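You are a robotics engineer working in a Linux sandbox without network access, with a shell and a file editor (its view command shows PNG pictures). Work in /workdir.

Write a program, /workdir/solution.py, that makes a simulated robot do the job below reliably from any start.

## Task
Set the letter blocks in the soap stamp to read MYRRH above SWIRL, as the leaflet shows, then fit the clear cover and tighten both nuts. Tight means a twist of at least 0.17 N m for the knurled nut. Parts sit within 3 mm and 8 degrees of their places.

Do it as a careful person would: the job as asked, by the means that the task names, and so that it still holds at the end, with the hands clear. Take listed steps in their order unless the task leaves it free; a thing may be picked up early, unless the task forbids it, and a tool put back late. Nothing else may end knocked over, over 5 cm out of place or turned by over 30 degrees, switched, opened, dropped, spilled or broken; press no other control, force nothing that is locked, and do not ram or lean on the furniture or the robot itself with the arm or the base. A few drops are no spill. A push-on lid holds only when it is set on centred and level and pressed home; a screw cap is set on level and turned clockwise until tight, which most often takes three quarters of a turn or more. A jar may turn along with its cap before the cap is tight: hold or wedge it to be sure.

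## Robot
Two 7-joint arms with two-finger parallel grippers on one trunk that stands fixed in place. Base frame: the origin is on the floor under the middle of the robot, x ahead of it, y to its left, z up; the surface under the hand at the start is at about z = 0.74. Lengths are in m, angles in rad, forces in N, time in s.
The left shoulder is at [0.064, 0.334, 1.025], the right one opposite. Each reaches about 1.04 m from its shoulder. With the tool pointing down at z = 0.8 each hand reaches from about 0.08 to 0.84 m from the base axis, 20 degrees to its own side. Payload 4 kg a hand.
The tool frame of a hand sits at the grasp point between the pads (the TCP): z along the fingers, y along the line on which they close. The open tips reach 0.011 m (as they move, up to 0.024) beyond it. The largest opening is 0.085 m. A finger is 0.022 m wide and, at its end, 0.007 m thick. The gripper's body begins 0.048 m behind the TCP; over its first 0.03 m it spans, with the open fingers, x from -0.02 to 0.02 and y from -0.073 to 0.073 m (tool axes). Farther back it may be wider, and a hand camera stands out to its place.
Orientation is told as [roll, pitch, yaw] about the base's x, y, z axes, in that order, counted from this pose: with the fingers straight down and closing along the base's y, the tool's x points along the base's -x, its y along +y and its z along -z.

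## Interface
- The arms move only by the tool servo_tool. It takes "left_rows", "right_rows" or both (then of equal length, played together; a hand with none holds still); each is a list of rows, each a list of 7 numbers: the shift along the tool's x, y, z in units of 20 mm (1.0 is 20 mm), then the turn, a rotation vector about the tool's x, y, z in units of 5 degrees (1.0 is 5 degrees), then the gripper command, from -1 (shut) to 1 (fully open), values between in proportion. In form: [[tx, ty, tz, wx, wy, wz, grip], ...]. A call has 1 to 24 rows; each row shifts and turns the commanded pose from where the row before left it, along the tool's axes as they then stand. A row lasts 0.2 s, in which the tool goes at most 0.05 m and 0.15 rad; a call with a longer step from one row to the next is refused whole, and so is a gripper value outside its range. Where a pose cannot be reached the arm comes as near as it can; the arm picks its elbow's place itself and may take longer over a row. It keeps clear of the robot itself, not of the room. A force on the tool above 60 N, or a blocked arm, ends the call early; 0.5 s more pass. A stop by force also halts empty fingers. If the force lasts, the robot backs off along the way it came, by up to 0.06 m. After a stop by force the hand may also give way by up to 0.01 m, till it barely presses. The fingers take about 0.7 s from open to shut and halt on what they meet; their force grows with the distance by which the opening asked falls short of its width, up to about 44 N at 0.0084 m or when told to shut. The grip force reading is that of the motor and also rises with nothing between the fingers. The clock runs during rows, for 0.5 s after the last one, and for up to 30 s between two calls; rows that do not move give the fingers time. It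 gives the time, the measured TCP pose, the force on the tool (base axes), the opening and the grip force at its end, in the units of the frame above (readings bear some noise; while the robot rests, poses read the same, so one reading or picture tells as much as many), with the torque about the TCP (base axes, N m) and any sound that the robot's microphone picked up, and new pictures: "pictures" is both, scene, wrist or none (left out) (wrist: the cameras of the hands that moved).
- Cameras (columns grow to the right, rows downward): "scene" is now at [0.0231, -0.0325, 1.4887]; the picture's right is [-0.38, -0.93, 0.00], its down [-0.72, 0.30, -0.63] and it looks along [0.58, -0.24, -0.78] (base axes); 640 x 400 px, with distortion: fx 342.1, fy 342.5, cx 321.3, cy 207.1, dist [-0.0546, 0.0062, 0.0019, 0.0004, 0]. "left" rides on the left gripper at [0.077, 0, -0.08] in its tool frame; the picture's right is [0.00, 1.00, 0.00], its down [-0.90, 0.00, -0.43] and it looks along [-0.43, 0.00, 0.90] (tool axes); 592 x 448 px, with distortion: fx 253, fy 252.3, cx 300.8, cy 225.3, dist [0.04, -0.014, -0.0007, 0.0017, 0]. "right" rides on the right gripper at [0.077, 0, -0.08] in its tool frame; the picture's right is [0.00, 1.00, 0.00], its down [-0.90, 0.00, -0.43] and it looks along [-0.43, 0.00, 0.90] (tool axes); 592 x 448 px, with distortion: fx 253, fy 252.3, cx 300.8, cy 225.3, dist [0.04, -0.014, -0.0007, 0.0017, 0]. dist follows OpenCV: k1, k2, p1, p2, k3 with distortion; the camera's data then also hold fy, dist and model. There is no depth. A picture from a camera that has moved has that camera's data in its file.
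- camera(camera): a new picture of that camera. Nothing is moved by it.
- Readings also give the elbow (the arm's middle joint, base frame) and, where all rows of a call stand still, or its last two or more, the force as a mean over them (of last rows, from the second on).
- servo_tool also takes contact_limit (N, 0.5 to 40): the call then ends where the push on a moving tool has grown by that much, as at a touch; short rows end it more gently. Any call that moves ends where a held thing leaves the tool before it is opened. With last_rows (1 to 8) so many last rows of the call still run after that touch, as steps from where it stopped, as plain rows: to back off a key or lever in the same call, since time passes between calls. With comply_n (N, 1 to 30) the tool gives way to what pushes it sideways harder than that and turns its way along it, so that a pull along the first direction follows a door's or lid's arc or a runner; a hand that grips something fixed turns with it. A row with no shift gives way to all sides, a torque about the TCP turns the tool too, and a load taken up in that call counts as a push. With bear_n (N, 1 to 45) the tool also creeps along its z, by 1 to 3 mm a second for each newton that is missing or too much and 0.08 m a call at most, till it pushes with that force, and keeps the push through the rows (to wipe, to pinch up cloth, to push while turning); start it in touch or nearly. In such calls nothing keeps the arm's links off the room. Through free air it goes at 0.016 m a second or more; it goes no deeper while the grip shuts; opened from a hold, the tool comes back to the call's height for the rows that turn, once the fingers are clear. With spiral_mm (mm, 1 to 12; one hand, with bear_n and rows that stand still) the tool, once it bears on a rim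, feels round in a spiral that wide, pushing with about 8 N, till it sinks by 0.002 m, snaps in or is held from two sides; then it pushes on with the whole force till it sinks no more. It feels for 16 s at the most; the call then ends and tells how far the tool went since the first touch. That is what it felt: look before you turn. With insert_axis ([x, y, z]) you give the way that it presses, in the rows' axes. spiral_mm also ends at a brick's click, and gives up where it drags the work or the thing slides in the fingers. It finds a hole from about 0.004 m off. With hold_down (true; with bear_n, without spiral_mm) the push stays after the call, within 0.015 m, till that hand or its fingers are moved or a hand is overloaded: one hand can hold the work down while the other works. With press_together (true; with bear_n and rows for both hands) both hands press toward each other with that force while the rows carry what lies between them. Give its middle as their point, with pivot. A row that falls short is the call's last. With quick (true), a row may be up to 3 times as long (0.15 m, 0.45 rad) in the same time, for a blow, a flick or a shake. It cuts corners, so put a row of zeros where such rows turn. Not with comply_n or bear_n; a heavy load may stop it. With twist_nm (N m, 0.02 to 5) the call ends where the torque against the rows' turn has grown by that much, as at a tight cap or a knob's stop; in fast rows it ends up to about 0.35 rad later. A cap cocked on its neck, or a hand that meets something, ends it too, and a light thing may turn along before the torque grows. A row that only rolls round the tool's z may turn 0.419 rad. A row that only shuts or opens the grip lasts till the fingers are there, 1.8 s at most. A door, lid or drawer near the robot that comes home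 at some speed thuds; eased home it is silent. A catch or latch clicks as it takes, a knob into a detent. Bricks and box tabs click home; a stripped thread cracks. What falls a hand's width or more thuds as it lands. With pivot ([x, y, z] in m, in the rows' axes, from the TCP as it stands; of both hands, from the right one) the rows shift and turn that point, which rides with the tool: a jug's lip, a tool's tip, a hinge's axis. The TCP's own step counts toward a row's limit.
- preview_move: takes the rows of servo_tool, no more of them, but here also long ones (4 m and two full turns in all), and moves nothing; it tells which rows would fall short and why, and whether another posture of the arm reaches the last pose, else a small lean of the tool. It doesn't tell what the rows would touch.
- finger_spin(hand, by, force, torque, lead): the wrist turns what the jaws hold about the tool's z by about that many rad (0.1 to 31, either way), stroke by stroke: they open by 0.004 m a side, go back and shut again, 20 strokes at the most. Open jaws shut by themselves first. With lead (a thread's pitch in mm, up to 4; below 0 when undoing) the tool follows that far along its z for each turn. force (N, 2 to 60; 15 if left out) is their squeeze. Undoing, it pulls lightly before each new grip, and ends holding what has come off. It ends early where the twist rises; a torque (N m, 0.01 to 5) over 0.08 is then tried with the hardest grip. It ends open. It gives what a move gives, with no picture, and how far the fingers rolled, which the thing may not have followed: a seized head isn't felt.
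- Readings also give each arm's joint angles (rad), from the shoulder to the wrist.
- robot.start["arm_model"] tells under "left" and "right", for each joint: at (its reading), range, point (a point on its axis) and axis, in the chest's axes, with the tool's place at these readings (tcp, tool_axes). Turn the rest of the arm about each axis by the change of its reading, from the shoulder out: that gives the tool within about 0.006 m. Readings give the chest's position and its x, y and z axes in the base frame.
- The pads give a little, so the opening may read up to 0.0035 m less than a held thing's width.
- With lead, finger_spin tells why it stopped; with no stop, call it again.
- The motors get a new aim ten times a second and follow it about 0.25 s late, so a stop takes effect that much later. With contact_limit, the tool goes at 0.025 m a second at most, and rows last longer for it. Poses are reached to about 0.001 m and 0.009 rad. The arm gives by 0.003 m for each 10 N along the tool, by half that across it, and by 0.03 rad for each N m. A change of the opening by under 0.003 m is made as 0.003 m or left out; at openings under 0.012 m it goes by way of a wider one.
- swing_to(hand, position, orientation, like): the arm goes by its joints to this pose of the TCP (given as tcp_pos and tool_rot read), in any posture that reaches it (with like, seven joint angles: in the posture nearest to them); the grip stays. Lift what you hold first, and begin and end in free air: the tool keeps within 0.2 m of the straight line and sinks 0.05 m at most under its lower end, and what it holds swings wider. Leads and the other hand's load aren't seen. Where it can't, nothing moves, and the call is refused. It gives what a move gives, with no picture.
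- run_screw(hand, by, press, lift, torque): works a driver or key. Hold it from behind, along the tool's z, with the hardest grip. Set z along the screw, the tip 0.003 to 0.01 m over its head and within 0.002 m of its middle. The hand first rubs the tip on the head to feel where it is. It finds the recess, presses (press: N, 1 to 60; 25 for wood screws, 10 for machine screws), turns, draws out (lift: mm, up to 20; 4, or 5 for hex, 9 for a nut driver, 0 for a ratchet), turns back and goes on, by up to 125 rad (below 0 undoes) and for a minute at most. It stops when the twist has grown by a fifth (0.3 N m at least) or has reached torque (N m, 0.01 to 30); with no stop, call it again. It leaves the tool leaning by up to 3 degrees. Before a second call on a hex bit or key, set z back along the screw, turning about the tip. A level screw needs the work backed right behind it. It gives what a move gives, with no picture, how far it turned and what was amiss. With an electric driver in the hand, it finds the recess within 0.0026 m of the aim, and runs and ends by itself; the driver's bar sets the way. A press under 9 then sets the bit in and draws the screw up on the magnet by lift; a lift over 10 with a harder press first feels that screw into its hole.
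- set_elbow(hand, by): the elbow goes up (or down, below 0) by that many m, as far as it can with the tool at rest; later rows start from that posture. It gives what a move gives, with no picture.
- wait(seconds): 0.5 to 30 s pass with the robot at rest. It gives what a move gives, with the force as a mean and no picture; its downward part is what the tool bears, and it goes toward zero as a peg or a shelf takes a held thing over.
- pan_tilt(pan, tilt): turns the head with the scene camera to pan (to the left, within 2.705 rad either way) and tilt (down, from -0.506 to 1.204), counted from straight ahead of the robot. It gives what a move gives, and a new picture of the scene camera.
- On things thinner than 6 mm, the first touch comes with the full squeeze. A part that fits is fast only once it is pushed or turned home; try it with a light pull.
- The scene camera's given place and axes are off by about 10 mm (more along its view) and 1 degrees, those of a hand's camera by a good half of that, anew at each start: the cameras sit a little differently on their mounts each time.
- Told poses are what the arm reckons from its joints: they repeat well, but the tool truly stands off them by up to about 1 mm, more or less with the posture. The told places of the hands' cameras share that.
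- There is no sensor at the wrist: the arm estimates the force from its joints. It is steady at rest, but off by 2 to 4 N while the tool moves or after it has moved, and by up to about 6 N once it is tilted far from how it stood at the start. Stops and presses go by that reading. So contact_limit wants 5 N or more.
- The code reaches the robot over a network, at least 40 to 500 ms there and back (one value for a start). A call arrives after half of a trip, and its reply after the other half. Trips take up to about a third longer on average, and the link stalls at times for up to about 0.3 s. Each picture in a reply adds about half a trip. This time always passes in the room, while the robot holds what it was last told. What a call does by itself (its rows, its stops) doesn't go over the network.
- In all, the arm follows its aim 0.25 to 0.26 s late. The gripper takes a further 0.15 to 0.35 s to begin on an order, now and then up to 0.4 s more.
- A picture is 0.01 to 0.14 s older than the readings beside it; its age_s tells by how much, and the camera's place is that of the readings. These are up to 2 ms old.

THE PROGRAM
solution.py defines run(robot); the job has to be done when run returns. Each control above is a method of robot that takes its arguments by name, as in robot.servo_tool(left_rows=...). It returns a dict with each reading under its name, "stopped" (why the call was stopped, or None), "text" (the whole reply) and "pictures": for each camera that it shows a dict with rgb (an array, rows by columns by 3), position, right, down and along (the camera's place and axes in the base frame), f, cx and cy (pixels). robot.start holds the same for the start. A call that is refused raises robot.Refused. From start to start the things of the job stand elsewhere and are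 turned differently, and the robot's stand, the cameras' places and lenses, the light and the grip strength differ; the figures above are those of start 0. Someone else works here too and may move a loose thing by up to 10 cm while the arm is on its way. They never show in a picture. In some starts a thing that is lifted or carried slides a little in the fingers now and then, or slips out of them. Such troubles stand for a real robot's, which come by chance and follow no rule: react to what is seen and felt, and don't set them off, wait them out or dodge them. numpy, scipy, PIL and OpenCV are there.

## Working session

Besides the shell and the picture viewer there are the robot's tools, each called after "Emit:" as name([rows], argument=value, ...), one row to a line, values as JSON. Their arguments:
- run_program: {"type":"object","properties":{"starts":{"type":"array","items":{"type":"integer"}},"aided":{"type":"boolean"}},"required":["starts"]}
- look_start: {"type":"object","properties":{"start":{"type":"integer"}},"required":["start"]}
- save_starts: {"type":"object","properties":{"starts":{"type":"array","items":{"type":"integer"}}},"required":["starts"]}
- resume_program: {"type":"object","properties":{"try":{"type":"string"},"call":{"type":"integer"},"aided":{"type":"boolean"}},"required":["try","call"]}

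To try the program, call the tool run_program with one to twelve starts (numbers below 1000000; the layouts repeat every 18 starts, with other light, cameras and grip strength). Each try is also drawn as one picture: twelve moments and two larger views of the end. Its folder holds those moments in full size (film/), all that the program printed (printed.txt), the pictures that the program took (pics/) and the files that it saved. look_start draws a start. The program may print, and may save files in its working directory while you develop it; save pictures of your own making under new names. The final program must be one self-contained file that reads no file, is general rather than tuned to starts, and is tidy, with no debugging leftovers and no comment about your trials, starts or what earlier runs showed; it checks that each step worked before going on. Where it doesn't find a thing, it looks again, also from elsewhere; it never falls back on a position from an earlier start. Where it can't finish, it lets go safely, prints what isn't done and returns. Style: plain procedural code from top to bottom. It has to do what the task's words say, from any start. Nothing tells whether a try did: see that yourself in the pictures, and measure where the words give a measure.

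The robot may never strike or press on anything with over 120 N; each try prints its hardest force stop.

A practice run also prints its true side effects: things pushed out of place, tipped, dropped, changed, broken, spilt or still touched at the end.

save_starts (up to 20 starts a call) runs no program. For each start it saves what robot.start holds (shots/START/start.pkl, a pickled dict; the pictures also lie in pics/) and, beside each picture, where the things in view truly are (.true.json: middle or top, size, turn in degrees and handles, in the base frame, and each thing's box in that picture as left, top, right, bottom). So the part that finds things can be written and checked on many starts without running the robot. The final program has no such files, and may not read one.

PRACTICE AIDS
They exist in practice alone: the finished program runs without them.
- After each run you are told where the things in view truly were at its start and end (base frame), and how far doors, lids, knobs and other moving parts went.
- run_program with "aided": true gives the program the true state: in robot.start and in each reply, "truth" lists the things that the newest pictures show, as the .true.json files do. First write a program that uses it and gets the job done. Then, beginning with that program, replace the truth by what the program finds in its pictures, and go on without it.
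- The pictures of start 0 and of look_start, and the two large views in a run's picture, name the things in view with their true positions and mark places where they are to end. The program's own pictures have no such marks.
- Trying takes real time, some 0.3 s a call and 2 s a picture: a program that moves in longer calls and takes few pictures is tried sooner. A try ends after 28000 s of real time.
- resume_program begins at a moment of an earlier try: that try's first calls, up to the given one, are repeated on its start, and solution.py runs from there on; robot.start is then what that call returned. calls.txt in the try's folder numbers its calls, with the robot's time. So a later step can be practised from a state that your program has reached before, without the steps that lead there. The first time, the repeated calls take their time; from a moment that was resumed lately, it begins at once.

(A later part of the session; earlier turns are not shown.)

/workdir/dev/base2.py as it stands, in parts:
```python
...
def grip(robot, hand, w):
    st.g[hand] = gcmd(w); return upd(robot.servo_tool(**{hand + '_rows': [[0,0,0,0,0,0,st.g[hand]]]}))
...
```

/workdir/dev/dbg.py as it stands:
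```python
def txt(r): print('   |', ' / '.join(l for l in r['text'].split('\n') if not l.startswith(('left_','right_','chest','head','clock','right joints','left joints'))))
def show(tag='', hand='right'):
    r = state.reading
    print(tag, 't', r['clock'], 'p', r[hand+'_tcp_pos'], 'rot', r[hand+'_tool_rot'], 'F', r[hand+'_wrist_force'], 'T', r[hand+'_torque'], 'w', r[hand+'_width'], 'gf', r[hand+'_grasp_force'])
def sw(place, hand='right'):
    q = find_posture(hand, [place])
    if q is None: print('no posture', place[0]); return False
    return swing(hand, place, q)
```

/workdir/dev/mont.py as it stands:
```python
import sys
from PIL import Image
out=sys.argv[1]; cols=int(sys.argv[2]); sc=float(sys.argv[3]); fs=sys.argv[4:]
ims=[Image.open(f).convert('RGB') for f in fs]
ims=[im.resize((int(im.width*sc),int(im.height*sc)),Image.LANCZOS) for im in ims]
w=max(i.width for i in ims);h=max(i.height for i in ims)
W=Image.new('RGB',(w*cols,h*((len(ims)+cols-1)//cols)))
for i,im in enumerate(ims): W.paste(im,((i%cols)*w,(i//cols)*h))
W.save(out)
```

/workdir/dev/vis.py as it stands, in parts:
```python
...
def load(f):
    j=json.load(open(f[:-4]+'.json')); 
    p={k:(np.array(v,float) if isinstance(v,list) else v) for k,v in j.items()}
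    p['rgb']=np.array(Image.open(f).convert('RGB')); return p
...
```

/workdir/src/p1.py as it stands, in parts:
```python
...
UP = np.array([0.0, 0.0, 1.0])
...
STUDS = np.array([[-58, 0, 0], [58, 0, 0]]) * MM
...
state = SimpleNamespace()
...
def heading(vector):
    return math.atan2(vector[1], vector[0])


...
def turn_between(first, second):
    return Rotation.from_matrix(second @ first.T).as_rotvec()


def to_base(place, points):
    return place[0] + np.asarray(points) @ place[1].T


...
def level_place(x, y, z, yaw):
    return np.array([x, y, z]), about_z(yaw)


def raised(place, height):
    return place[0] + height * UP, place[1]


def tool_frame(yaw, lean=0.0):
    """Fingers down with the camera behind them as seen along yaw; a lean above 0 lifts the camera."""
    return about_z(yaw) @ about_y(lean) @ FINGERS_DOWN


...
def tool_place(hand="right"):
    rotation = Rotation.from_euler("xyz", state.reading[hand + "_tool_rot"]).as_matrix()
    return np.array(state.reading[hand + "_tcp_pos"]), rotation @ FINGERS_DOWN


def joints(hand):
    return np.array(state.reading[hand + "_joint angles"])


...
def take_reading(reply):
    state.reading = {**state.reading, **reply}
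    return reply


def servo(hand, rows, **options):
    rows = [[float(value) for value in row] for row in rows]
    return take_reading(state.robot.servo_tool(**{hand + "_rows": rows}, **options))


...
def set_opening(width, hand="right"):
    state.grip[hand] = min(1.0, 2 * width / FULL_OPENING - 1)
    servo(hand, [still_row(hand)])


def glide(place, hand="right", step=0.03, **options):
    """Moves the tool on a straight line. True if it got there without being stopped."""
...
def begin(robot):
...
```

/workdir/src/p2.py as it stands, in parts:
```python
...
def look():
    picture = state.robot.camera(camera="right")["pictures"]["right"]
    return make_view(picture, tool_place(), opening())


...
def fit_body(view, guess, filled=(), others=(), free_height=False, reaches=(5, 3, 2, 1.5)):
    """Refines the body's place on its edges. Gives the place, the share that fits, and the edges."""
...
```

```bash
cd /workdir && grep -n "finger_spin" runs/012_start0/calls.txt | head -6; cat > dev/e10.py <<'EOF'
def roll(angle, per=0.4, **opts):
    n = math.ceil(abs(angle) / per)
    return servo('right', [[0, 0, 0, 0, 0, np.degrees(angle / n) / 5, state.grip['right']]] * n, **opts)
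def run(robot):
    begin(robot); state.grip['right'] = -1.0
    state.mount_error = np.array([3.37, -4.49, -1.51, -6.43, 9.63, 7.94]) * 1e-3
    body = level_place(0.487, -0.260, 0.7589, np.radians(-21))
    centre = tool_place()[0]; centre[2] = 0.816
    set_opening(0.034)
    for i in range(34):
        stud = to_base(body, STUDS[0]); centre[:2] = stud[:2]
        a = (centre.copy(), tool_frame(2.6))
        if i == 0: glide(a); print(joints('right'))
        else: state.aim['right'] = tool_place(); glide(a)
        set_opening(0)
        t0 = state.reading['right_torque'][2]
        r = roll(0.7, per=0.24, bear_n=20); t1 = state.reading['right_torque'][2]; f = state.reading['right_wrist_force']
        r = roll(0.7, per=0.24, bear_n=20); t2 = state.reading['right_torque'][2]; f2 = state.reading['right_wrist_force']; z = tool_place()[0][2]
        s = r.get('sound') or r.get('sounds')
        set_opening(0.034); t3 = state.reading['right_torque'][2]
        old = heading(body[1][:, 0])
        if i % 3 == 0 or i > 20:
            body, share, _ = fit_body(look(), body, [2], reaches=(10, 8, 6, 4, 2))
        print(i, state.reading['clock'], 'T', t0, t1, t2, t3, 'F', f[2], f2[2], 'z', z, 'body', body[0][:2].round(4), np.degrees(heading(body[1][:, 0])).round(1), round(share, 2), s, joints('right')[[2, 6]])
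        if abs(heading(body[1][:, 0]) - old) > 0.15 or share < 0.3: break
        centre[2] -= 0.00015
    glide(raised(tool_place(), 0.06)); look()
EOF
cat src/p1.py src/p2.py dev/dbg.py dev/e10.py > solution.py
```

```text
81:81 156.8 s finger_spin
82:82 163.6 s finger_spin
83:83 223.1 s finger_spin
85:85 283.2 s finger_spin
87:87 343.8 s finger_spin
89:89 412.0 s finger_spin
```

Emit:
resume_program(try="008_start0", call=73)

```text
start 0: the program ran to its end; ended at 186 s after 25 calls; force stops 0; side effects: none; picture: runs/013_start0/film.png
truly, at the start (base frame, m): stamp body middle [0.488, -0.262, 0.768], turned -21.0 degrees; letter m block middle [0.68, -0.194, 0.754], turned 168.0 degrees; letter y block middle [0.734, -0.374, 0.754], turned 18.0 degrees; letter r block middle [0.744, -0.455, 0.754], turned 25.0 degrees; letter r block middle [0.702, -0.648, 0.754], turned 122.0 degrees; letter h block middle [0.417, -0.171, 0.754], turned -96.0 degrees; letter s block middle [0.355, -0.43, 0.754], turned -54.0 degrees; letter w block middle [0.708, -0.564, 0.754], turned 44.0 degrees; letter i block middle [0.688, -0.151, 0.754], turned -100.0 degrees; letter r block middle [0.485, -0.545, 0.754], turned -85.0 degrees; letter l block middle [0.722, -0.199, 0.754], turned -143.0 degrees; stamp cover middle [0.618, -0.302, 0.755], turned -91.0 degrees; knurled nut middle [0.737, -0.125, 0.748], turned 18.0 degrees; knurled nut middle [0.476, -0.355, 0.748], turned -34.0 degrees; letter t block middle [0.56, -0.436, 0.759], turned -90.0 degrees; letter u block middle [0.56, -0.482, 0.759], turned -90.0 degrees
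truly, at the end (base frame, m): stamp body middle [0.471, -0.284, 0.768], turned -42.0 degrees; letter m block middle [0.68, -0.194, 0.754], turned 168.0 degrees; letter y block middle [0.734, -0.374, 0.754], turned 18.0 degrees; letter r block middle [0.702, -0.648, 0.754], turned 122.0 degrees; letter h block middle [0.417, -0.171, 0.754], turned -96.0 degrees; letter s block middle [0.355, -0.43, 0.754], turned -54.0 degrees; letter w block middle [0.708, -0.564, 0.754], turned 44.0 degrees; letter i block middle [0.688, -0.151, 0.754], turned -100.0 degrees; letter r block middle [0.483, -0.271, 0.76], turned -43.0 degrees; letter l block middle [0.722, -0.199, 0.754], turned -143.0 degrees; stamp cover middle [0.47, -0.284, 0.79], turned -42.0 degrees; knurled nut middle [0.737, -0.125, 0.748], turned 18.0 degrees; knurled nut middle [0.428, -0.245, 0.796], turned 14.0 degrees; letter o block middle [0.56, -0.164, 0.759], turned -90.0 degrees; letter n block middle [0.56, -0.118, 0.759], turned -90.0 degrees; letter holder middle [0.588, -0.095, 0.748], turned -90.0 degrees
[ 0.222  0.527 -0.024  2.033  0.028  0.585 -0.801]
0 145.8 T -0.13 -0.08 -0.12 0.02 F 20.9 21.4 z 0.816 body [ 0.4854 -0.2599] -20.6 0.63 None [ 0.396 -1.836]
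1 158.5 T -0.09 -0.02 -0.07 -0.03 F 19.0 21.8 z 0.8069 body [ 0.4854 -0.2599] -20.6 0.63 None [ 0.41  -1.775]
2 169.5 T -0.03 0.03 0.17 0.02 F 18.5 19.6 z 0.807 body [ 0.4854 -0.2599] -20.6 0.63 None [ 0.438 -1.758]
3 181.2 T -0.13 0.14 0.11 -0.13 F 17.6 20.3 z 0.8069 body [ 0.4854 -0.2599] -20.6 0.0 None [ 0.466 -1.749]
```

```bash
cd /workdir && tail -27 runs/013_start0/calls.txt | tr '\n' ';'; python dev/mont.py dev/m.png 3 1 $(ls runs/013_start0/pics/*_right.png | tail -3)
```

```text
72 132.9 s servo_tool;73 133.4 s camera;74 135.0 s servo_tool;75 138.0 s servo_tool;76 139.7 s servo_tool;77 141.8 s servo_tool;78 143.8 s servo_tool;79 145.8 s servo_tool;80 146.2 s camera;81 149.9 s servo_tool;82 152.1 s servo_tool;83 154.1 s servo_tool;84 156.1 s servo_tool;85 158.5 s servo_tool;86 161.9 s servo_tool;87 163.5 s servo_tool;88 165.5 s servo_tool;89 167.5 s servo_tool;90 169.5 s servo_tool;91 172.9 s servo_tool;92 174.6 s servo_tool;93 176.8 s servo_tool;94 178.8 s servo_tool;95 181.2 s servo_tool;96 181.6 s camera;97 185.3 s servo_tool;98 185.7 s camera;
```

View /workdir/dev/m.png

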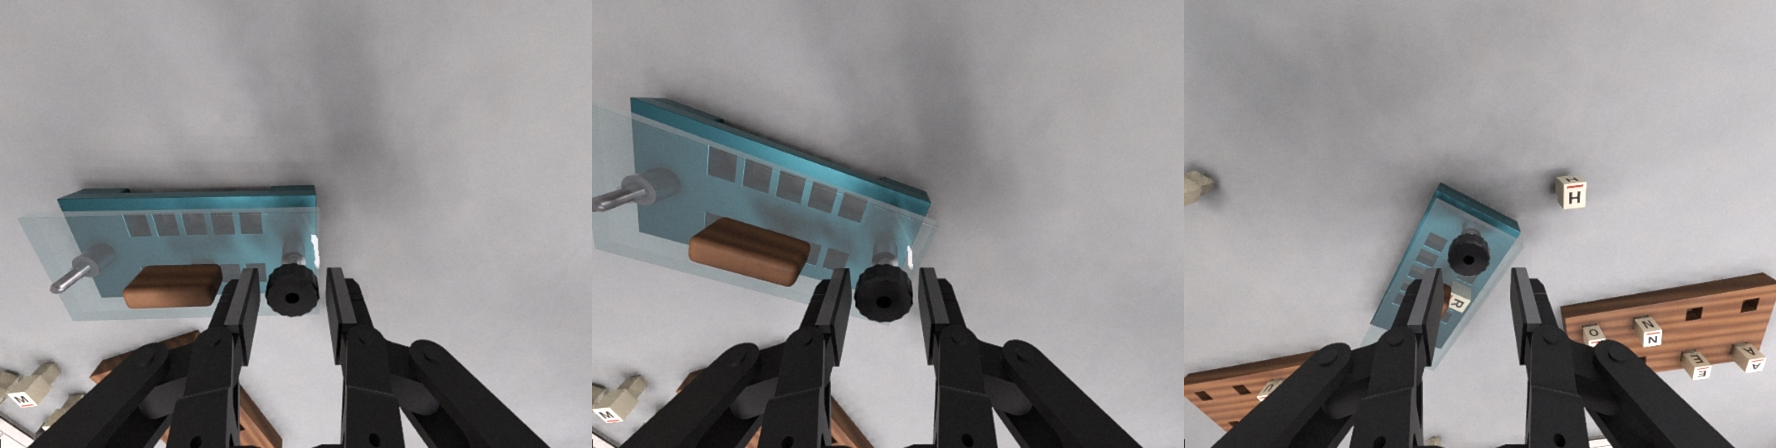

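```bash
cd /workdir && cat > dev/e10.py <<'EOF'
def run(robot):
    begin(robot); state.grip['right'] = -1.0
    state.mount_error = np.array([3.37, -4.49, -1.51, -6.43, 9.63, 7.94]) * 1e-3
    body = level_place(0.487, -0.260, 0.7589, np.radians(-21))
    centre = tool_place()[0]; centre[2] = 0.818
    set_opening(0.034)
    Z = lambda: round(tool_place()[0][2], 4)
    Fz = lambda: state.reading['right_wrist_force'][2]
    Tz = lambda: state.reading['right_torque'][2]
    for i in range(40):
        stud = to_base(body, STUDS[0]); centre[:2] = stud[:2]
        glide((centre.copy(), tool_frame(2.6))); log = [Z()]
        set_opening(0); log += [Z(), Fz(), Tz()]
        d = 0.006
        glide((centre - d * UP, tool_frame(2.6))); log += ['|', Z(), Fz(), Tz()]
        glide((centre - d * UP, tool_frame(1.9))); log += ['|', Z(), Fz(), Tz()]
        glide((centre - d * UP, tool_frame(1.2))); log += ['|', Z(), Fz(), Tz()]
        s = state.reading.get('sound')
        glide((centre.copy(), tool_frame(1.2))); log += ['|', Z(), Fz(), Tz()]
        set_opening(0.034); log += ['|', Z(), Tz()]
        old = heading(body[1][:, 0])
        if i % 4 == 0 or i > 20:
            body, share, _ = fit_body(look(), body, [2], reaches=(14, 10, 8, 6, 4, 2))
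        print(i, *log, 'body', body[0][:2].round(4), np.degrees(heading(body[1][:, 0])).round(1), round(share, 2), s)
        if abs(heading(body[1][:, 0]) - old) > 0.15 or share < 0.3: break
        centre[2] -= 0.00015
    glide(raised(state.aim['right'], 0.06)); look()
EOF
cat src/p1.py src/p2.py dev/dbg.py dev/e10.py > solution.py
```

```text
(no output)
```

Emit:
resume_program(try="008_start0", call=73)

```text
start 0: the program ran to its end; ended at 521 s after 212 calls; force stops 0; side effects: none; picture: runs/014_start0/film.png
truly, at the start (base frame, m): stamp body middle [0.488, -0.262, 0.768], turned -21.0 degrees; letter m block middle [0.68, -0.194, 0.754], turned 168.0 degrees; letter y block middle [0.734, -0.374, 0.754], turned 18.0 degrees; letter r block middle [0.744, -0.455, 0.754], turned 25.0 degrees; letter r block middle [0.702, -0.648, 0.754], turned 122.0 degrees; letter h block middle [0.417, -0.171, 0.754], turned -96.0 degrees; letter s block middle [0.355, -0.43, 0.754], turned -54.0 degrees; letter w block middle [0.708, -0.564, 0.754], turned 44.0 degrees; letter i block middle [0.688, -0.151, 0.754], turned -100.0 degrees; letter r block middle [0.485, -0.545, 0.754], turned -85.0 degrees; letter l block middle [0.722, -0.199, 0.754], turned -143.0 degrees; stamp cover middle [0.618, -0.302, 0.755], turned -91.0 degrees; knurled nut middle [0.737, -0.125, 0.748], turned 18.0 degrees; knurled nut middle [0.476, -0.355, 0.748], turned -34.0 degrees; letter t block middle [0.56, -0.436, 0.759], turned -90.0 degrees; letter u block middle [0.56, -0.482, 0.759], turned -90.0 degrees
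truly, at the end (base frame, m): stamp body middle [0.429, -0.311, 0.768], turned -75.0 degrees; letter m block middle [0.68, -0.194, 0.754], turned 168.0 degrees; letter r block middle [0.702, -0.648, 0.754], turned 122.0 degrees; letter h block middle [0.417, -0.171, 0.754], turned -96.0 degrees; letter s block middle [0.355, -0.43, 0.754], turned -54.0 degrees; letter w block middle [0.708, -0.564, 0.754], turned 44.0 degrees; letter i block middle [0.688, -0.151, 0.754], turned -100.0 degrees; letter r block middle [0.446, -0.307, 0.76], turned -76.0 degrees; letter l block middle [0.722, -0.199, 0.754], turned -143.0 degrees; stamp cover middle [0.428, -0.311, 0.79], turned -75.0 degrees; knurled nut middle [0.737, -0.125, 0.748], turned 18.0 degrees; knurled nut middle [0.415, -0.255, 0.791], turned -112.0 degrees; letter o block middle [0.56, -0.164, 0.759], turned -90.0 degrees; letter n block middle [0.56, -0.118, 0.759], turned -90.0 degrees; letter holder middle [0.588, -0.095, 0.748], turned -90.0 degrees; letter u block middle [0.56, -0.482, 0.759], turned -90.0 degrees
4 14.7 -0.16 | 0.8183 14.7 -0.11 | 0.8182 15.6 -0.11 | 0.8183 1.2 -0.11 | 0.8183 -0.13 body [ 0.4832 -0.2619] -19.3 0.65 None
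13 0.8186 0.8188 -0.4 -0.06 | 0.8187 13.7 -0.07 | 0.8186 12.5 0.04 | 0.8186 13.1 -0.16 | 0.8188 -0.5 -0.09 | 0.8188 0.0 body [ 0.4832 -0.2619] -19.3 0.65 None
14 0.8186 0.8187 -0.7 -0.09 | 0.8186 13.0 -0.1 | 0.8185 14.2 0.01 | 0.8184 13.1 0.0 | 0.8184 -1.1 -0.02 | 0.8184 0.0 body [ 0.4832 -0.2619] -19.3 0.65 None
15 0.8187 0.8182 -0.2 -0.05 | 0.818 11.4 -0.05 | 0.8179 15.1 -0.05 | 0.8177 12.5 -0.17 | 0.818 0.3 -0.08 | 0.8181 0.01 body [ 0.4832 -0.2619] -19.3 0.65 None
16 0.8181 0.8183 0.9 -0.04 | 0.8183 14.7 -0.04 | 0.8182 11.6 -0.15 | 0.8179 14.2 0.0 | 0.8181 0.1 -0.02 | 0.8181 -0.03 body [ 0.4825 -0.2627] -18.7 0.64 None
17 0.8181 0.8182 -0.4 -0.07 | 0.8181 13.4 -0.08 | 0.818 11.7 0.0 | 0.818 13.7 -0.01 | 0.8182 1.4 -0.11 | 0.8182 -0.12 body [ 0.4825 -0.2627] -18.7 0.64 None
18 0.8183 0.818 0.4 -0.02 | 0.818 14.2 -0.01 | 0.8179 13.8 -0.23 | 0.8181 13.9 0.04 | 0.8181 -0.4 0.04 | 0.8181 0.04 body [ 0.4825 -0.2627] -18.7 0.64 None
19 0.8181 0.8183 1.3 -0.01 | 0.8183 15.3 -0.03 | 0.8182 13.3 0.0 | 0.8181 14.6 -0.1 | 0.8181 -0.6 -0.15 | 0.8184 -0.06 body [ 0.4825 -0.2627] -18.7 0.64 None
20 0.8181 0.8182 0.3 -0.12 | 0.8181 14.1 -0.12 | 0.818 14.6 -0.06 | 0.8179 15.7 -0.08 | 0.8179 0.6 -0.09 | 0.8179 -0.1 body [ 0.4816 -0.263 ] -18.5 0.62 None
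21 0.818 0.8182 0.2 -0.12 | 0.8182 13.1 -0.12 | 0.8179 14.8 -0.11 | 0.8181 12.8 -0.05 | 0.8177 0.8 -0.05 | 0.8177 -0.11 body [ 0.4806 -0.2636] -17.6 0.6 None
22 0.8178 0.8181 0.6 -0.04 | 0.818 14.0 -0.04 | 0.8179 12.8 -0.11 | 0.8178 11.3 -0.02 | 0.8176 1.2 -0.08 | 0.8188 -0.14 body [ 0.479  -0.2645] -16.6 0.63 None
23 0.8178 0.818 -0.9 -0.06 | 0.818 12.9 -0.08 | 0.8179 13.5 -0.1 | 0.8178 12.6 -0.17 | 0.8179 2.2 -0.04 | 0.8179 -0.06 body [ 0.4775 -0.2653] -15.8 0.66 None
24 0.8183 0.8181 0.6 -0.12 | 0.8181 14.5 -0.12 | 0.8181 14.4 -0.09 | 0.8179 12.9 -0.12 | 0.8178 -0.4 -0.13 | 0.8179 -0.06 body [ 0.4759 -0.2663] -14.9 0.67 None
25 0.818 0.8183 -0.1 -0.05 | 0.8183 13.3 -0.05 | 0.8183 13.2 -0.02 | 0.8181 15.3 -0.01 | 0.8181 -0.3 -0.12 | 0.8181 -0.08 body [ 0.4745 -0.2672] -14.2 0.65 None
26 0.8185 0.8188 1.0 -0.07 | 0.8188 14.7 -0.09 | 0.8184 12.2 0.01 | 0.8182 12.5 -0.07 | 0.8183 3.0 -0.01 | 0.8184 -0.1 body [ 0.4727 -0.2684] -13.6 0.65 None
27 0.8179 0.8182 -0.2 -0.15 | 0.8181 14.0 -0.14 | 0.8182 11.9 -0.01 | 0.8178 11.3 0.17 | 0.8178 0.8 -0.04 | 0.8188 -0.13 body [ 0.4727 -0.2684] -13.6 0.0 None
```

```bash
cd /workdir && head -12 runs/014_start0/printed.txt | cut -c1-220; grep -c . runs/014_start0/calls.txt; tail -22 runs/014_start0/calls.txt | tr '\n' ';'; cat > dev/e11.py <<'EOF'
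def run(robot):
    begin(robot); state.grip['right'] = -1.0
    set_opening(0.04); glide(raised(state.aim['right'], 0.05))
    p0 = state.aim['right'][0].copy()
    E = lambda: ((tool_place()[0] - state.aim['right'][0]) * 1e3).round(1).tolist()
    print('plain')
    for i in range(12):
        glide(raised(state.aim['right'], -0.0003)); print(E(), end=' ')
    print('\nturning')
    for i in range(12):
        glide((state.aim['right'][0] - 0.0003 * UP, tool_frame(2.6 if i % 2 == 0 else 1.2))); print(E(), end=' ')
    print('\ngrip')
    for i in range(12):
        glide(raised(state.aim['right'], -0.0003)); set_opening(0.03 if i % 2 else 0.04); print(E(), end=' ')
EOF
cat src/p1.py src/p2.py dev/dbg.py dev/e11.py > solution.py
```

```text
0 0.8182 0.8187 0.6 -0.15 | 0.8186 13.6 -0.16 | 0.8185 12.1 -0.05 | 0.8184 14.7 0.01 | 0.8184 0.9 -0.01 | 0.8184 -0.02 body [ 0.4856 -0.2599] -20.6 0.64 None
1 0.8187 0.8187 1.3 -0.08 | 0.8187 14.7 -0.09 | 0.8185 12.6 0.01 | 0.8184 12.2 0.04 | 0.8184 -1.8 0.03 | 0.8184 0.06 body [ 0.4856 -0.2599] -20.6 0.64 None
2 0.8181 0.8183 0.2 -0.01 | 0.8183 13.0 -0.02 | 0.8181 12.9 -0.01 | 0.818 13.8 -0.14 | 0.818 -0.5 -0.15 | 0.818 -0.16 body [ 0.4856 -0.2599] -20.6 0.64 None
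3 0.8183 0.8183 0.7 -0.16 | 0.8182 14.3 -0.16 | 0.8181 13.9 -0.21 | 0.818 12.7 -0.14 | 0.8181 -1.1 -0.14 | 0.8181 -0.15 body [ 0.4856 -0.2599] -20.6 0.64 None
4 0.8179 0.8182 -1.0 -0.05 | 0.8182 12.5 -0.07 | 0.8181 13.0 -0.06 | 0.818 13.6 -0.13 | 0.818 -0.2 -0.16 | 0.8181 -0.18 body [ 0.4849 -0.2606] -20.1 0.62 None
5 0.8186 0.8184 -0.1 -0.08 | 0.8184 13.5 -0.08 | 0.8182 14.6 -0.06 | 0.8181 11.3 -0.1 | 0.818 -1.4 -0.03 | 0.818 -0.11 body [ 0.4849 -0.2606] -20.1 0.62 None
6 0.8183 0.8184 -0.1 -0.16 | 0.8184 13.5 -0.17 | 0.8183 13.2 -0.04 | 0.8181 14.1 -0.02 | 0.8182 -0.5 -0.03 | 0.8182 -0.04 body [ 0.4849 -0.2606] -20.1 0.62 None
7 0.8186 0.8186 0.9 -0.24 | 0.8185 14.5 -0.24 | 0.8184 13.9 -0.12 | 0.8183 13.9 -0.06 | 0.8184 -0.2 -0.06 | 0.8183 -0.06 body [ 0.4849 -0.2606] -20.1 0.62 None
8 0.8186 0.8186 1.2 -0.09 | 0.8186 14.8 -0.1 | 0.8185 14.6 -0.05 | 0.8184 13.1 0.03 | 0.8184 -1.4 0.05 | 0.8184 0.03 body [ 0.484  -0.2615] -19.8 0.59 None
9 0.818 0.818 -1.1 -0.01 | 0.818 12.6 0.0 | 0.8179 13.4 -0.01 | 0.8176 12.9 -0.09 | 0.818 -0.7 -0.02 | 0.8179 -0.1 body [ 0.484  -0.2615] -19.8 0.59 None
10 0.8185 0.8186 -1.1 -0.11 | 0.8185 12.3 -0.13 | 0.8184 14.1 -0.11 | 0.8183 14.5 0.0 | 0.8184 0.4 -0.01 | 0.8185 -0.12 body [ 0.484  -0.2615] -19.8 0.59 None
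11 0.8186 0.8187 0.4 -0.07 | 0.8186 13.9 -0.08 | 0.8185 14.7 -0.04 | 0.8184 14.1 -0.1 | 0.8184 -0.3 -0.08 | 0.8184 -0.1 body [ 0.484  -0.2615] -19.8 0.59 None
285
264 487.4 s servo_tool;265 488.5 s servo_tool;266 489.9 s servo_tool;267 490.4 s camera;268 494.0 s servo_tool;269 495.8 s servo_tool;270 496.9 s servo_tool;271 499.1 s servo_tool;272 501.3 s servo_tool;273 502.6 s servo_tool;274 504.1 s servo_tool;275 504.6 s camera;276 508.2 s servo_tool;277 509.8 s servo_tool;278 511.0 s servo_tool;279 513.1 s servo_tool;280 515.3 s servo_tool;281 516.5 s servo_tool;282 518.1 s servo_tool;283 518.5 s camera;284 520.4 s servo_tool;285 520.8 s camera;
```

Emit:
resume_program(try="008_start0", call=73)

```text
start 0: the program ran to its end; ended at 224 s after 50 calls; force stops 0; side effects: none; picture: runs/015_start0/film.png
truly, at the start (base frame, m): stamp body middle [0.488, -0.262, 0.768], turned -21.0 degrees; letter m block middle [0.68, -0.194, 0.754], turned 168.0 degrees; letter y block middle [0.734, -0.374, 0.754], turned 18.0 degrees; letter r block middle [0.744, -0.455, 0.754], turned 25.0 degrees; letter r block middle [0.702, -0.648, 0.754], turned 122.0 degrees; letter h block middle [0.417, -0.171, 0.754], turned -96.0 degrees; letter s block middle [0.355, -0.43, 0.754], turned -54.0 degrees; letter w block middle [0.708, -0.564, 0.754], turned 44.0 degrees; letter i block middle [0.688, -0.151, 0.754], turned -100.0 degrees; letter r block middle [0.485, -0.545, 0.754], turned -85.0 degrees; letter l block middle [0.722, -0.199, 0.754], turned -143.0 degrees; stamp cover middle [0.618, -0.302, 0.755], turned -91.0 degrees; knurled nut middle [0.737, -0.125, 0.748], turned 18.0 degrees; knurled nut middle [0.476, -0.355, 0.748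], turned -34.0 degrees; letter t block middle [0.56, -0.436, 0.759], turned -90.0 degrees; letter u block middle [0.56, -0.482, 0.759], turned -90.0 degrees
truly, at the end (base frame, m): stamp body middle [0.487, -0.258, 0.768], turned -21.0 degrees; letter m block middle [0.68, -0.194, 0.754], turned 168.0 degrees; letter r block middle [0.702, -0.648, 0.754], turned 122.0 degrees; letter h block middle [0.417, -0.171, 0.754], turned -96.0 degrees; letter s block middle [0.355, -0.43, 0.754], turned -54.0 degrees; letter w block middle [0.708, -0.564, 0.754], turned 44.0 degrees; letter i block middle [0.688, -0.151, 0.754], turned -100.0 degrees; letter r block middle [0.493, -0.241, 0.76], turned -22.0 degrees; letter l block middle [0.722, -0.199, 0.754], turned -143.0 degrees; stamp cover middle [0.486, -0.258, 0.79], turned -21.0 degrees; knurled nut middle [0.737, -0.125, 0.748], turned 18.0 degrees; knurled nut middle [0.433, -0.237, 0.797], turned -34.0 degrees; letter o block middle [0.56, -0.164, 0.759], turned -90.0 degrees; letter n block middle [0.56, -0.118, 0.759], turned -90.0 degrees; letter holder middle [0.588, -0.095, 0.748], turned -90.0 degrees; letter e block middle [0.616, -0.072, 0.759], turned -90.0 degrees
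plain
[-0.9, -0.2, 0.2] [-0.9, -0.2, 0.6] [-0.7, 0.7, -0.1] [-0.7, 0.6, 0.2] [-0.8, 0.6, 0.5] [-1.0, 0.6, -0.3] [-0.9, 0.6, 0.1] [-0.9, 0.6, 0.4] [-0.9, 0.5, -0.6] [-0.8, 0.6, -0.1] [-0.8, 0.6, 0.1] [-0.8, 0.5, 0.4] 
turning
[-0.4, 0.2, 0.6] [-0.6, 0.6, 0.1] [-0.7, -0.4, 1.1] [-0.5, 0.0, 0.8] [-0.5, 0.2, 1.8] [-1.1, 0.1, 1.8] [-0.7, -0.2, 2.1] [-1.0, -0.2, 2.6] [-0.8, -0.2, 3.0] [-0.4, 0.0, 2.8] [-0.8, 0.8, 3.0] [-1.2, -0.1, 3.5] 
grip
[-1.0, -0.2, 4.0] [-0.8, -0.1, 3.2] [-0.8, -0.1, 3.5] [-0.8, -0.1, 3.8] [-0.8, -0.1, 3.3] [-0.8, -0.1, 3.6] [-0.8, -0.1, 3.9] [-0.4, 0.0, 4.0] [-0.7, -0.1, 3.2] [-0.7, -0.1, 3.5] [-0.7, -0.1, 3.8] [-0.7, -0.1, 4.1]
```

```bash
cd /workdir && cat > dev/e11.py <<'EOF'
def run(robot):
    begin(robot); state.grip['right'] = -1.0
    set_opening(0.04); glide(raised(state.aim['right'], 0.07))
    g = state.grip['right']
    def t(tag, row, n=20):
        out = []
        for sgn in (1, -1):
            p = tool_place(); servo('right', [[sgn * v for v in row] + [g]] * n); q = tool_place()
            out.append((((q[0] - p[0]) @ p[1]) * 1e3).round(1).tolist()); out.append(np.degrees(turn_between(p[1], q[1]) @ p[1]).round(1).tolist())
        print(tag, 'want', (np.array(row) * n * [20, 20, 20, 5, 5, 5]).round(2).tolist(), 'got', *out)
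    t('a', [0, 0, 0.004, 0, 0, 0]); t('b', [0, 0, 0.014, 0, 0, 0]); t('c', [0, 0, 0.104, 0, 0, 0])
    t('d', [0, 0, 0.004, 0, 0, -0.5]); t('e', [0, 0, 0.008, 0, 0, -0.5]); t('f', [0, 0, 0.014, 0, 0, -0.5]); t('g', [0, 0, 0.03, 0, 0, -0.5])
    t('h', [0, 0, 0.1, 0, 0, 0.004]); t('i', [0, 0, 0.1, 0, 0, 0.014]); t('j', [0.004, 0.004, 0.1, 0, 0, 0]); t('k', [0.0, 0.0, 0.1, 0.014, 0.024, 0]); t('l', [0, 0, 0, 0, 0, 0.024])
EOF
cat src/p1.py src/p2.py dev/dbg.py dev/e11.py > solution.py
```

```text
(no output)
```

Emit:
resume_program(try="008_start0", call=73)

```text
start 0: the program ran to its end; ended at 256 s after 26 calls; force stops 0; side effects: none; picture: runs/016_start0/film.png
truly, at the start (base frame, m): stamp body middle [0.488, -0.262, 0.768], turned -21.0 degrees; letter m block middle [0.68, -0.194, 0.754], turned 168.0 degrees; letter y block middle [0.734, -0.374, 0.754], turned 18.0 degrees; letter r block middle [0.744, -0.455, 0.754], turned 25.0 degrees; letter r block middle [0.702, -0.648, 0.754], turned 122.0 degrees; letter h block middle [0.417, -0.171, 0.754], turned -96.0 degrees; letter s block middle [0.355, -0.43, 0.754], turned -54.0 degrees; letter w block middle [0.708, -0.564, 0.754], turned 44.0 degrees; letter i block middle [0.688, -0.151, 0.754], turned -100.0 degrees; letter r block middle [0.485, -0.545, 0.754], turned -85.0 degrees; letter l block middle [0.722, -0.199, 0.754], turned -143.0 degrees; stamp cover middle [0.618, -0.302, 0.755], turned -91.0 degrees; knurled nut middle [0.737, -0.125, 0.748], turned 18.0 degrees; knurled nut middle [0.476, -0.355, 0.748], turned -34.0 degrees; letter t block middle [0.56, -0.436, 0.759], turned -90.0 degrees; letter u block middle [0.56, -0.482, 0.759], turned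 -90.0 degrees
truly, at the end (base frame, m): stamp body middle [0.487, -0.258, 0.768], turned -21.0 degrees; letter m block middle [0.68, -0.194, 0.754], turned 168.0 degrees; letter r block middle [0.702, -0.648, 0.754], turned 122.0 degrees; letter h block middle [0.417, -0.171, 0.754], turned -96.0 degrees; letter s block middle [0.355, -0.43, 0.754], turned -54.0 degrees; letter w block middle [0.708, -0.564, 0.754], turned 44.0 degrees; letter i block middle [0.688, -0.151, 0.754], turned -100.0 degrees; letter r block middle [0.493, -0.241, 0.76], turned -22.0 degrees; letter l block middle [0.722, -0.199, 0.754], turned -143.0 degrees; stamp cover middle [0.486, -0.258, 0.79], turned -21.0 degrees; knurled nut middle [0.737, -0.125, 0.748], turned 18.0 degrees; knurled nut middle [0.433, -0.237, 0.797], turned -34.0 degrees; letter o block middle [0.56, -0.164, 0.759], turned -90.0 degrees; letter n block middle [0.56, -0.118, 0.759], turned -90.0 degrees; letter holder middle [0.588, -0.095, 0.748], turned -90.0 degrees; letter t block middle [0.56, -0.436, 0.759], turned -90.0 degrees
a want [0.0, 0.0, 1.6, 0.0, 0.0, 0.0] got [-0.3, -0.2, 2.3] [-0.1, -0.0, -0.0] [0.2, 0.2, -1.9] [0.0, 0.0, 0.0]
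b want [0.0, 0.0, 5.6, 0.0, 0.0, 0.0] got [0.0, 0.4, 6.4] [0.0, 0.0, 0.0] [0.2, -0.3, -6.5] [0.1, 0.0, 0.0]
c want [0.0, 0.0, 41.6, 0.0, 0.0, 0.0] got [0.1, 0.9, 42.4] [-0.1, -0.0, -0.0] [-1.2, -0.8, -42.6] [0.1, 0.0, 0.0]
d want [0.0, 0.0, 1.6, 0.0, 0.0, -50.0] got [0.9, 0.1, 1.7] [-0.2, -0.1, -50.2] [0.2, -0.1, -1.6] [0.1, 0.0, 50.0]
e want [0.0, 0.0, 3.2, 0.0, 0.0, -50.0] got [-0.5, 0.2, 4.1] [-0.3, -0.0, -49.7] [-0.4, 0.4, -3.7] [0.3, 0.0, 49.7]
f want [0.0, 0.0, 5.6, 0.0, 0.0, -50.0] got [0.3, -0.6, 5.7] [-0.3, -0.0, -49.9] [-0.1, -0.2, -5.5] [0.3, -0.1, 50.0]
g want [0.0, 0.0, 12.0, 0.0, 0.0, -50.0] got [0.1, -0.3, 11.7] [-0.3, 0.1, -49.9] [-0.2, 0.2, -12.1] [0.5, -0.1, 49.9]
h want [0.0, 0.0, 40.0, 0.0, 0.0, 0.4] got [0.4, 0.2, 40.1] [-0.1, 0.1, 0.5] [-0.4, -0.1, -40.8] [-0.0, -0.0, -0.5]
i want [0.0, 0.0, 40.0, 0.0, 0.0, 1.4] got [0.6, -0.2, 40.2] [-0.2, 0.1, 1.5] [-1.0, 0.6, -39.6] [0.1, -0.1, -1.5]
j want [1.6, 1.6, 40.0, 0.0, 0.0, 0.0] got [3.4, 2.2, 40.4] [0.0, 0.0, 0.0] [-3.3, -2.7, -40.2] [0.0, 0.0, 0.0]
k want [0.0, 0.0, 40.0, 1.4, 2.4, 0.0] got [1.3, -0.0, 40.2] [1.3, 2.2, 0.1] [0.4, -0.9, -40.3] [-1.3, -2.1, 0.0]
l want [0.0, 0.0, 0.0, 0.0, 0.0, 2.4] got [-0.1, 0.3, 0.2] [-0.1, 0.1, 2.5] [0.3, -0.1, -0.1] [0.1, -0.0, -2.5]
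```

```bash
cd /workdir && cat > dev/e12.py <<'EOF'
def roll(angle, per=0.4, **opts):
    n = math.ceil(abs(angle) / per)
    r = servo('right', [[0, 0, 0, 0, 0, np.degrees(angle / n) / 5, state.grip['right']]] * n, **opts)
    return r
def run(robot):
    begin(robot); state.grip['right'] = -0.2
    state.mount_error = np.array([3.37, -4.49, -1.51, -6.43, 9.63, 7.94]) * 1e-3
    body = level_place(0.4727, -0.2684, 0.7589, np.radians(-13.6))
    centre = tool_place()[0]; centre[2] = 0.813
    Z = lambda: round(tool_place()[0][2], 4)
    Y = lambda: state.reading['right_tool_rot'][2]
    Fz = lambda: state.reading['right_wrist_force'][2]
    Tz = lambda: state.reading['right_torque'][2]
    def B():
        nonlocal body
        body, share, _ = fit_body(look(), body, [2], reaches=(14, 10, 8, 6, 4, 2))
        return np.degrees(heading(body[1][:, 0])).round(1), round(share, 2)
    glide((centre, state.aim['right'][1]))
    for d, limit in ((0.011, 0.3), (0.011, 0.3), (0.011, 0.3), (0.016, 0.45), (0.016, 0.6), (0.02, 0.8)):
        glide((centre.copy(), tool_frame(2.0)))
        set_opening(0); log = [Z(), Fz(), Tz()]
        glide((centre - d * UP, tool_frame(2.0))); log += ['|', Z(), Fz(), Tz()]
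        r = roll(1.2, per=0.05, twist_nm=limit); txt(r); log += ['|', Y(), Z(), Fz(), Tz()]
        r = take_reading(robot.wait(seconds=0.5)); log += ['|', Y(), Z(), Fz(), Tz()]
        state.aim['right'] = tool_place()
        set_opening(0.034); log += ['|', Y(), Z(), Fz(), Tz()]
        print(d, limit, *log, B())
        state.aim['right'] = tool_place()
        glide((centre, state.aim['right'][1])); print(Z())
    glide(raised(state.aim['right'], 0.06)); look()
EOF
cat src/p1.py src/p2.py dev/dbg.py dev/e12.py > solution.py
```

```text
(no output)
```

Emit:
resume_program(try="014_start0", call=275)

```text
start 0: the program ran to its end; ended at 597 s after 51 calls; force stops 1, the hardest at 61 N; side effects: none; picture: runs/017_start0/film.png
truly, at the start (base frame, m): stamp body middle [0.488, -0.262, 0.768], turned -21.0 degrees; letter m block middle [0.68, -0.194, 0.754], turned 168.0 degrees; letter y block middle [0.734, -0.374, 0.754], turned 18.0 degrees; letter r block middle [0.744, -0.455, 0.754], turned 25.0 degrees; letter r block middle [0.702, -0.648, 0.754], turned 122.0 degrees; letter h block middle [0.417, -0.171, 0.754], turned -96.0 degrees; letter s block middle [0.355, -0.43, 0.754], turned -54.0 degrees; letter w block middle [0.708, -0.564, 0.754], turned 44.0 degrees; letter i block middle [0.688, -0.151, 0.754], turned -100.0 degrees; letter r block middle [0.485, -0.545, 0.754], turned -85.0 degrees; letter l block middle [0.722, -0.199, 0.754], turned -143.0 degrees; stamp cover middle [0.618, -0.302, 0.755], turned -91.0 degrees; knurled nut middle [0.737, -0.125, 0.748], turned 18.0 degrees; knurled nut middle [0.476, -0.355, 0.748], turned -34.0 degrees; letter t block middle [0.56, -0.436, 0.759], turned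 -90.0 degrees; letter u block middle [0.56, -0.482, 0.759], turned -90.0 degrees
truly, at the end (base frame, m): stamp body middle [0.37, -0.292, 0.768], turned -139.0 degrees; letter m block middle [0.68, -0.194, 0.754], turned 168.0 degrees; letter y block middle [0.734, -0.374, 0.754], turned 18.0 degrees; letter r block middle [0.702, -0.648, 0.754], turned 122.0 degrees; letter h block middle [0.417, -0.171, 0.754], turned -96.0 degrees; letter s block middle [0.355, -0.43, 0.754], turned -54.0 degrees; letter w block middle [0.708, -0.564, 0.754], turned 44.0 degrees; letter i block middle [0.688, -0.151, 0.754], turned -100.0 degrees; letter r block middle [0.382, -0.305, 0.76], turned -139.0 degrees; letter l block middle [0.722, -0.199, 0.754], turned -143.0 degrees; stamp cover middle [0.37, -0.291, 0.79], turned -139.0 degrees; knurled nut middle [0.737, -0.125, 0.748], turned 18.0 degrees; knurled nut middle [0.414, -0.254, 0.791], turned -179.0 degrees; letter o block middle [0.56, -0.164, 0.759], turned -90.0 degrees; letter n block middle [0.56, -0.118, 0.759], turned -90.0 degrees; letter t block middle [0.56, -0.436, 0.759], turned -90.0 degrees
   | stopped in row 8 (right hand): the torque grew by the amount asked; the commanded pose is now the measured one
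0.011 0.3 0.8129 -0.7 -0.18 | 0.8128 26.0 -0.15 | 1.672 0.8098 -0.1 -0.16 | 1.674 0.8098 0.3 -0.2 | 1.674 0.8099 -0.2 -0.19 (np.float64(-13.0), np.float64(0.68))
0.8126
   | stopped in row 12 (right hand): the torque grew by the amount asked; the commanded pose is now the measured one
0.011 0.3 0.8128 0.3 0.0 | 0.8127 25.8 0.0 | 1.478 0.8085 -0.6 -0.09 | 1.482 0.8085 0.2 -0.19 | 1.482 0.8084 0.3 -0.11 (np.float64(-14.6), np.float64(0.62))
0.8126
   | stopped in row 3 (right hand): the torque grew by the amount asked; the commanded pose is now the measured one
0.011 0.3 0.8129 -0.8 -0.1 | 0.8129 25.4 0.0 | 1.906 0.812 -0.3 -0.12 | 1.908 0.8121 0.0 -0.26 | 1.901 0.8121 -0.3 -0.1 (np.float64(-14.3), np.float64(0.62))
0.8131
   | stopped in row 5 (right hand): the torque grew by the amount asked; the commanded pose is now the measured one
0.016 0.45 0.813 0.8 -0.23 | 0.8086 29.9 -0.2 | 1.819 0.8072 0.1 -0.01 | 1.821 0.8072 -0.1 -0.17 | 1.82 0.807 -0.5 -0.17 (np.float64(-20.6), np.float64(0.63))
0.8125
   | 
0.016 0.6 0.8131 2.3 -0.22 | 0.8085 27.8 -0.22 | 0.815 0.8071 23.6 0.3 | 0.81 0.8071 22.3 0.05 | 0.808 0.8072 -0.3 -0.14 (np.float64(-20.6), 0.0)
0.8062
   | stops so far: 1, the hardest at 61 N
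0.02 0.8 0.807 9.6 -0.07 | 0.8071 6.6 -0.35 | 0.801 0.8071 3.7 0.09 | 0.801 0.8071 1.3 -0.05 | 0.801 0.8062 -1.4 -0.12 (np.float64(-20.6), 0.0)
0.8137
```

```bash
cd /workdir && ls shots/0 shots/0/pics 2>/dev/null; python - <<'EOF'
import json,glob
f = sorted(glob.glob('/workdir/shots/0/**/*.true.json', recursive=True))
d = json.load(open(f[-1]))
print(type(d), list(d)[:5] if isinstance(d, dict) else len(d))
for t in (d if isinstance(d, list) else d['things']):
    if any(k in t['name'] for k in ('nut','stamp','letter m')): print(t)
EOF
```

```text
shots/0:
pics
start.pkl

shots/0/pics:
000_left.json
000_left.png
000_left.true.json
000_right.json
000_right.png
000_right.true.json
000_scene.json
000_scene.png
000_scene.true.json
<class 'dict'> ['time_s', 'things']
{'name': 'stamp body', 'centre': [0.488, -0.262, 0.768], 'size': [0.144, 0.07, 0.055], 'yaw': -21.0, 'tilt': 0, 'foot_top_z': [0.74, 0.795], 'box': [319, 208, 350, 263]}
{'name': 'letter m block', 'centre': [0.68, -0.194, 0.754], 'size': [0.015, 0.018, 0.029], 'yaw': 168.0, 'tilt': 0, 'foot_top_z': [0.74, 0.769], 'box': [282, 187, 289, 197]}
{'name': 'stamp cover', 'centre': [0.618, -0.302, 0.755], 'size': [0.144, 0.066, 0.03], 'yaw': -91.0, 'tilt': 0, 'foot_top_z': [0.74, 0.77], 'box': [301, 184, 356, 215]}
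{'name': 'knurled nut', 'centre': [0.737, -0.125, 0.748], 'size': [0.025, 0.025, 0.016], 'yaw': 18.0, 'tilt': 0, 'foot_top_z': [0.74, 0.756]}
{'name': 'knurled nut', 'centre': [0.476, -0.355, 0.748], 'size': [0.025, 0.025, 0.016], 'yaw': -34.0, 'tilt': 0, 'foot_top_z': [0.74, 0.756], 'box': [363, 223, 373, 233]}
```

```bash
cd /workdir && cat > dev/e13.py <<'EOF'
def roll(angle, per=0.4, **opts):
    n = math.ceil(abs(angle) / per)
    return servo('right', [[0, 0, 0, 0, 0, np.degrees(angle / n) / 5, state.grip['right']]] * n, **opts)
def rel():
    th = state.robot.camera(camera='right')['truth']
    th = th['things'] if isinstance(th, dict) else th
    b = [t for t in th if t['name'] == 'stamp body']; n = [t for t in th if t['name'] == 'knurled nut' and t['centre'][2] > 0.78]
    return (b[0]['yaw'], n[0]['yaw'], (n[0]['yaw'] - b[0]['yaw'] + 180) % 360 - 180, n[0]['centre'][2]) if b and n else None
def run(robot):
    begin(robot); state.grip['right'] = -0.2
    body = level_place(0.4735, -0.2705, 0.7589, np.radians(-13.6))
    centre = tool_place()[0]; centre[2] = 0.811
    Tz = lambda: state.reading['right_torque'][2]
    glide((centre, state.aim['right'][1])); glide((centre, tool_frame(0.9)))
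    set_opening(0.03, 'left')
    R = tool_frame(-np.pi / 2 - 0.2, -0.65)
    tip = to_base(body, [0.058, 0.0, 0.033])
    q = (tip - 0.019 * R[:, 2] + 0.004 * UP, R)
    print(sw(raised(q, 0.08), 'left')); print(glide(q, 'left', contact_limit=6)); set_opening(0, 'left'); show('left', 'left')
    print(rel())
    for tq in (0.1, 0.17, 0.25):
        glide((centre, tool_frame(0.9)))
        r = take_reading(robot.finger_spin(hand='right', by=1.5, force=40, torque=tq)); txt(r); print(tq, rel(), tool_place()[0]); state.aim['right'] = tool_place(); state.grip['right'] = -0.15
    glide((centre, tool_frame(1.2))); free = []
    for i in range(14): roll(0.08); free.append(Tz())
    state.aim['right'] = tool_place(); glide((centre, tool_frame(1.2))); set_opening(0); held = []
    for i in range(14): r = roll(0.08); held.append(Tz())
    txt(r)
    print(free, np.mean(free)); print(held, np.mean(held[2:])); print(rel()); show('r'); show('l', 'left')
    set_opening(0.035); print(rel())
    r = take_reading(robot.finger_spin(hand='right', by=1.5, force=60, torque=0.8)); txt(r); print(rel())
EOF
cat src/p1.py src/p2.py dev/dbg.py dev/e13.py > solution.py
```

```text
(no output)
```

Emit:
resume_program(try="014_start0", call=275, aided=true)

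```text
start 0: the program ran to its end; ended at 636 s after 52 calls; force stops 0; side effects: st frame is still touched; picture: runs/018_start0/film.png
truly, at the start (base frame, m): stamp body middle [0.488, -0.262, 0.768], turned -21.0 degrees; letter m block middle [0.68, -0.194, 0.754], turned 168.0 degrees; letter y block middle [0.734, -0.374, 0.754], turned 18.0 degrees; letter r block middle [0.744, -0.455, 0.754], turned 25.0 degrees; letter r block middle [0.702, -0.648, 0.754], turned 122.0 degrees; letter h block middle [0.417, -0.171, 0.754], turned -96.0 degrees; letter s block middle [0.355, -0.43, 0.754], turned -54.0 degrees; letter w block middle [0.708, -0.564, 0.754], turned 44.0 degrees; letter i block middle [0.688, -0.151, 0.754], turned -100.0 degrees; letter r block middle [0.485, -0.545, 0.754], turned -85.0 degrees; letter l block middle [0.722, -0.199, 0.754], turned -143.0 degrees; stamp cover middle [0.618, -0.302, 0.755], turned -91.0 degrees; knurled nut middle [0.737, -0.125, 0.748], turned 18.0 degrees; knurled nut middle [0.476, -0.355, 0.748], turned -34.0 degrees; letter t block middle [0.56, -0.436, 0.759], turned -90.0 degrees; letter u block middle [0.56, -0.482, 0.759], turned -90.0 degrees
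truly, at the end (base frame, m): stamp body middle [0.477, -0.26, 0.768], turned -22.0 degrees; letter m block middle [0.68, -0.194, 0.754], turned 168.0 degrees; letter h block middle [0.417, -0.171, 0.754], turned -96.0 degrees; letter i block middle [0.688, -0.151, 0.754], turned -100.0 degrees; letter r block middle [0.483, -0.243, 0.76], turned -23.0 degrees; letter l block middle [0.722, -0.199, 0.754], turned -143.0 degrees; stamp cover middle [0.476, -0.26, 0.79], turned -22.0 degrees; knurled nut middle [0.737, -0.125, 0.748], turned 18.0 degrees; knurled nut middle [0.423, -0.238, 0.791], turned -83.0 degrees; letter o block middle [0.56, -0.164, 0.759], turned -90.0 degrees; letter n block middle [0.56, -0.118, 0.759], turned -90.0 degrees; letter t block middle [0.56, -0.436, 0.759], turned -90.0 degrees; letter holder middle [0.588, -0.095, 0.748], turned -90.0 degrees; letter e block middle [0.616, -0.072, 0.759], turned -90.0 degrees; letter holder middle [0.588, -0.505, 0.748], turned -90.0 degrees; letter a block middle [0.616, -0.026, 0.759], turned -90.0 degrees
True
True
left t 529.9 p [0.532, -0.2731, 0.8112] rot [-0.002, -0.648, -1.768] F [0.0, 1.8, -0.7] T [-0.28, -0.19, 0.07] w 0.0056 gf 42.4
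(-13.0, -35.0, -22.0, 0.791)
   | fingers rolled: 0.035 / strokes: 2 / stopped: the twist at the wrist rose to the torque asked for
0.1 (-13.0, -38.0, -25.0, 0.791) [ 0.4178 -0.2531  0.8115]
   | fingers rolled: 0.035 / strokes: 2 / stopped: the twist at the wrist rose to the torque asked for
0.17 (-13.0, -45.0, -32.0, 0.791) [ 0.4183 -0.253   0.8119]
   | fingers rolled: 0.035 / strokes: 2 / stopped: the twist at the wrist rose to the torque asked for
0.25 (-13.0, -56.0, -43.0, 0.791) [ 0.4176 -0.2518  0.8114]
   | 
[-0.16, -0.14, -0.11, -0.13, -0.09, -0.12, -0.11, -0.17, -0.15, -0.13, -0.06, -0.16, -0.16, -0.16] -0.13214285714285715
[0.18, 0.15, 0.16, 0.14, 0.04, 0.26, 0.31, 0.37, 0.42, 0.38, 0.31, 0.36, 0.08, 0.02] 0.23750000000000002
(-15.0, -73.0, -58.0, 0.791)
r t 614.6 p [0.4163, -0.2516, 0.8109] rot [0.002, 0.003, 0.091] F [-1.3, 3.2, -0.3] T [0.18, 0.5, 0.02] w 0.0244 gf 43.3
l t 614.6 p [0.5338, -0.2733, 0.8112] rot [0.004, -0.649, -1.766] F [4.4, -1.7, -2.4] T [-0.39, 0.03, -0.04] w 0.0056 gf 42.5
(-15.0, -73.0, -58.0, 0.791)
   | fingers rolled: 1.501 / strokes: 2
(-22.0, -83.0, -61.0, 0.791)
```

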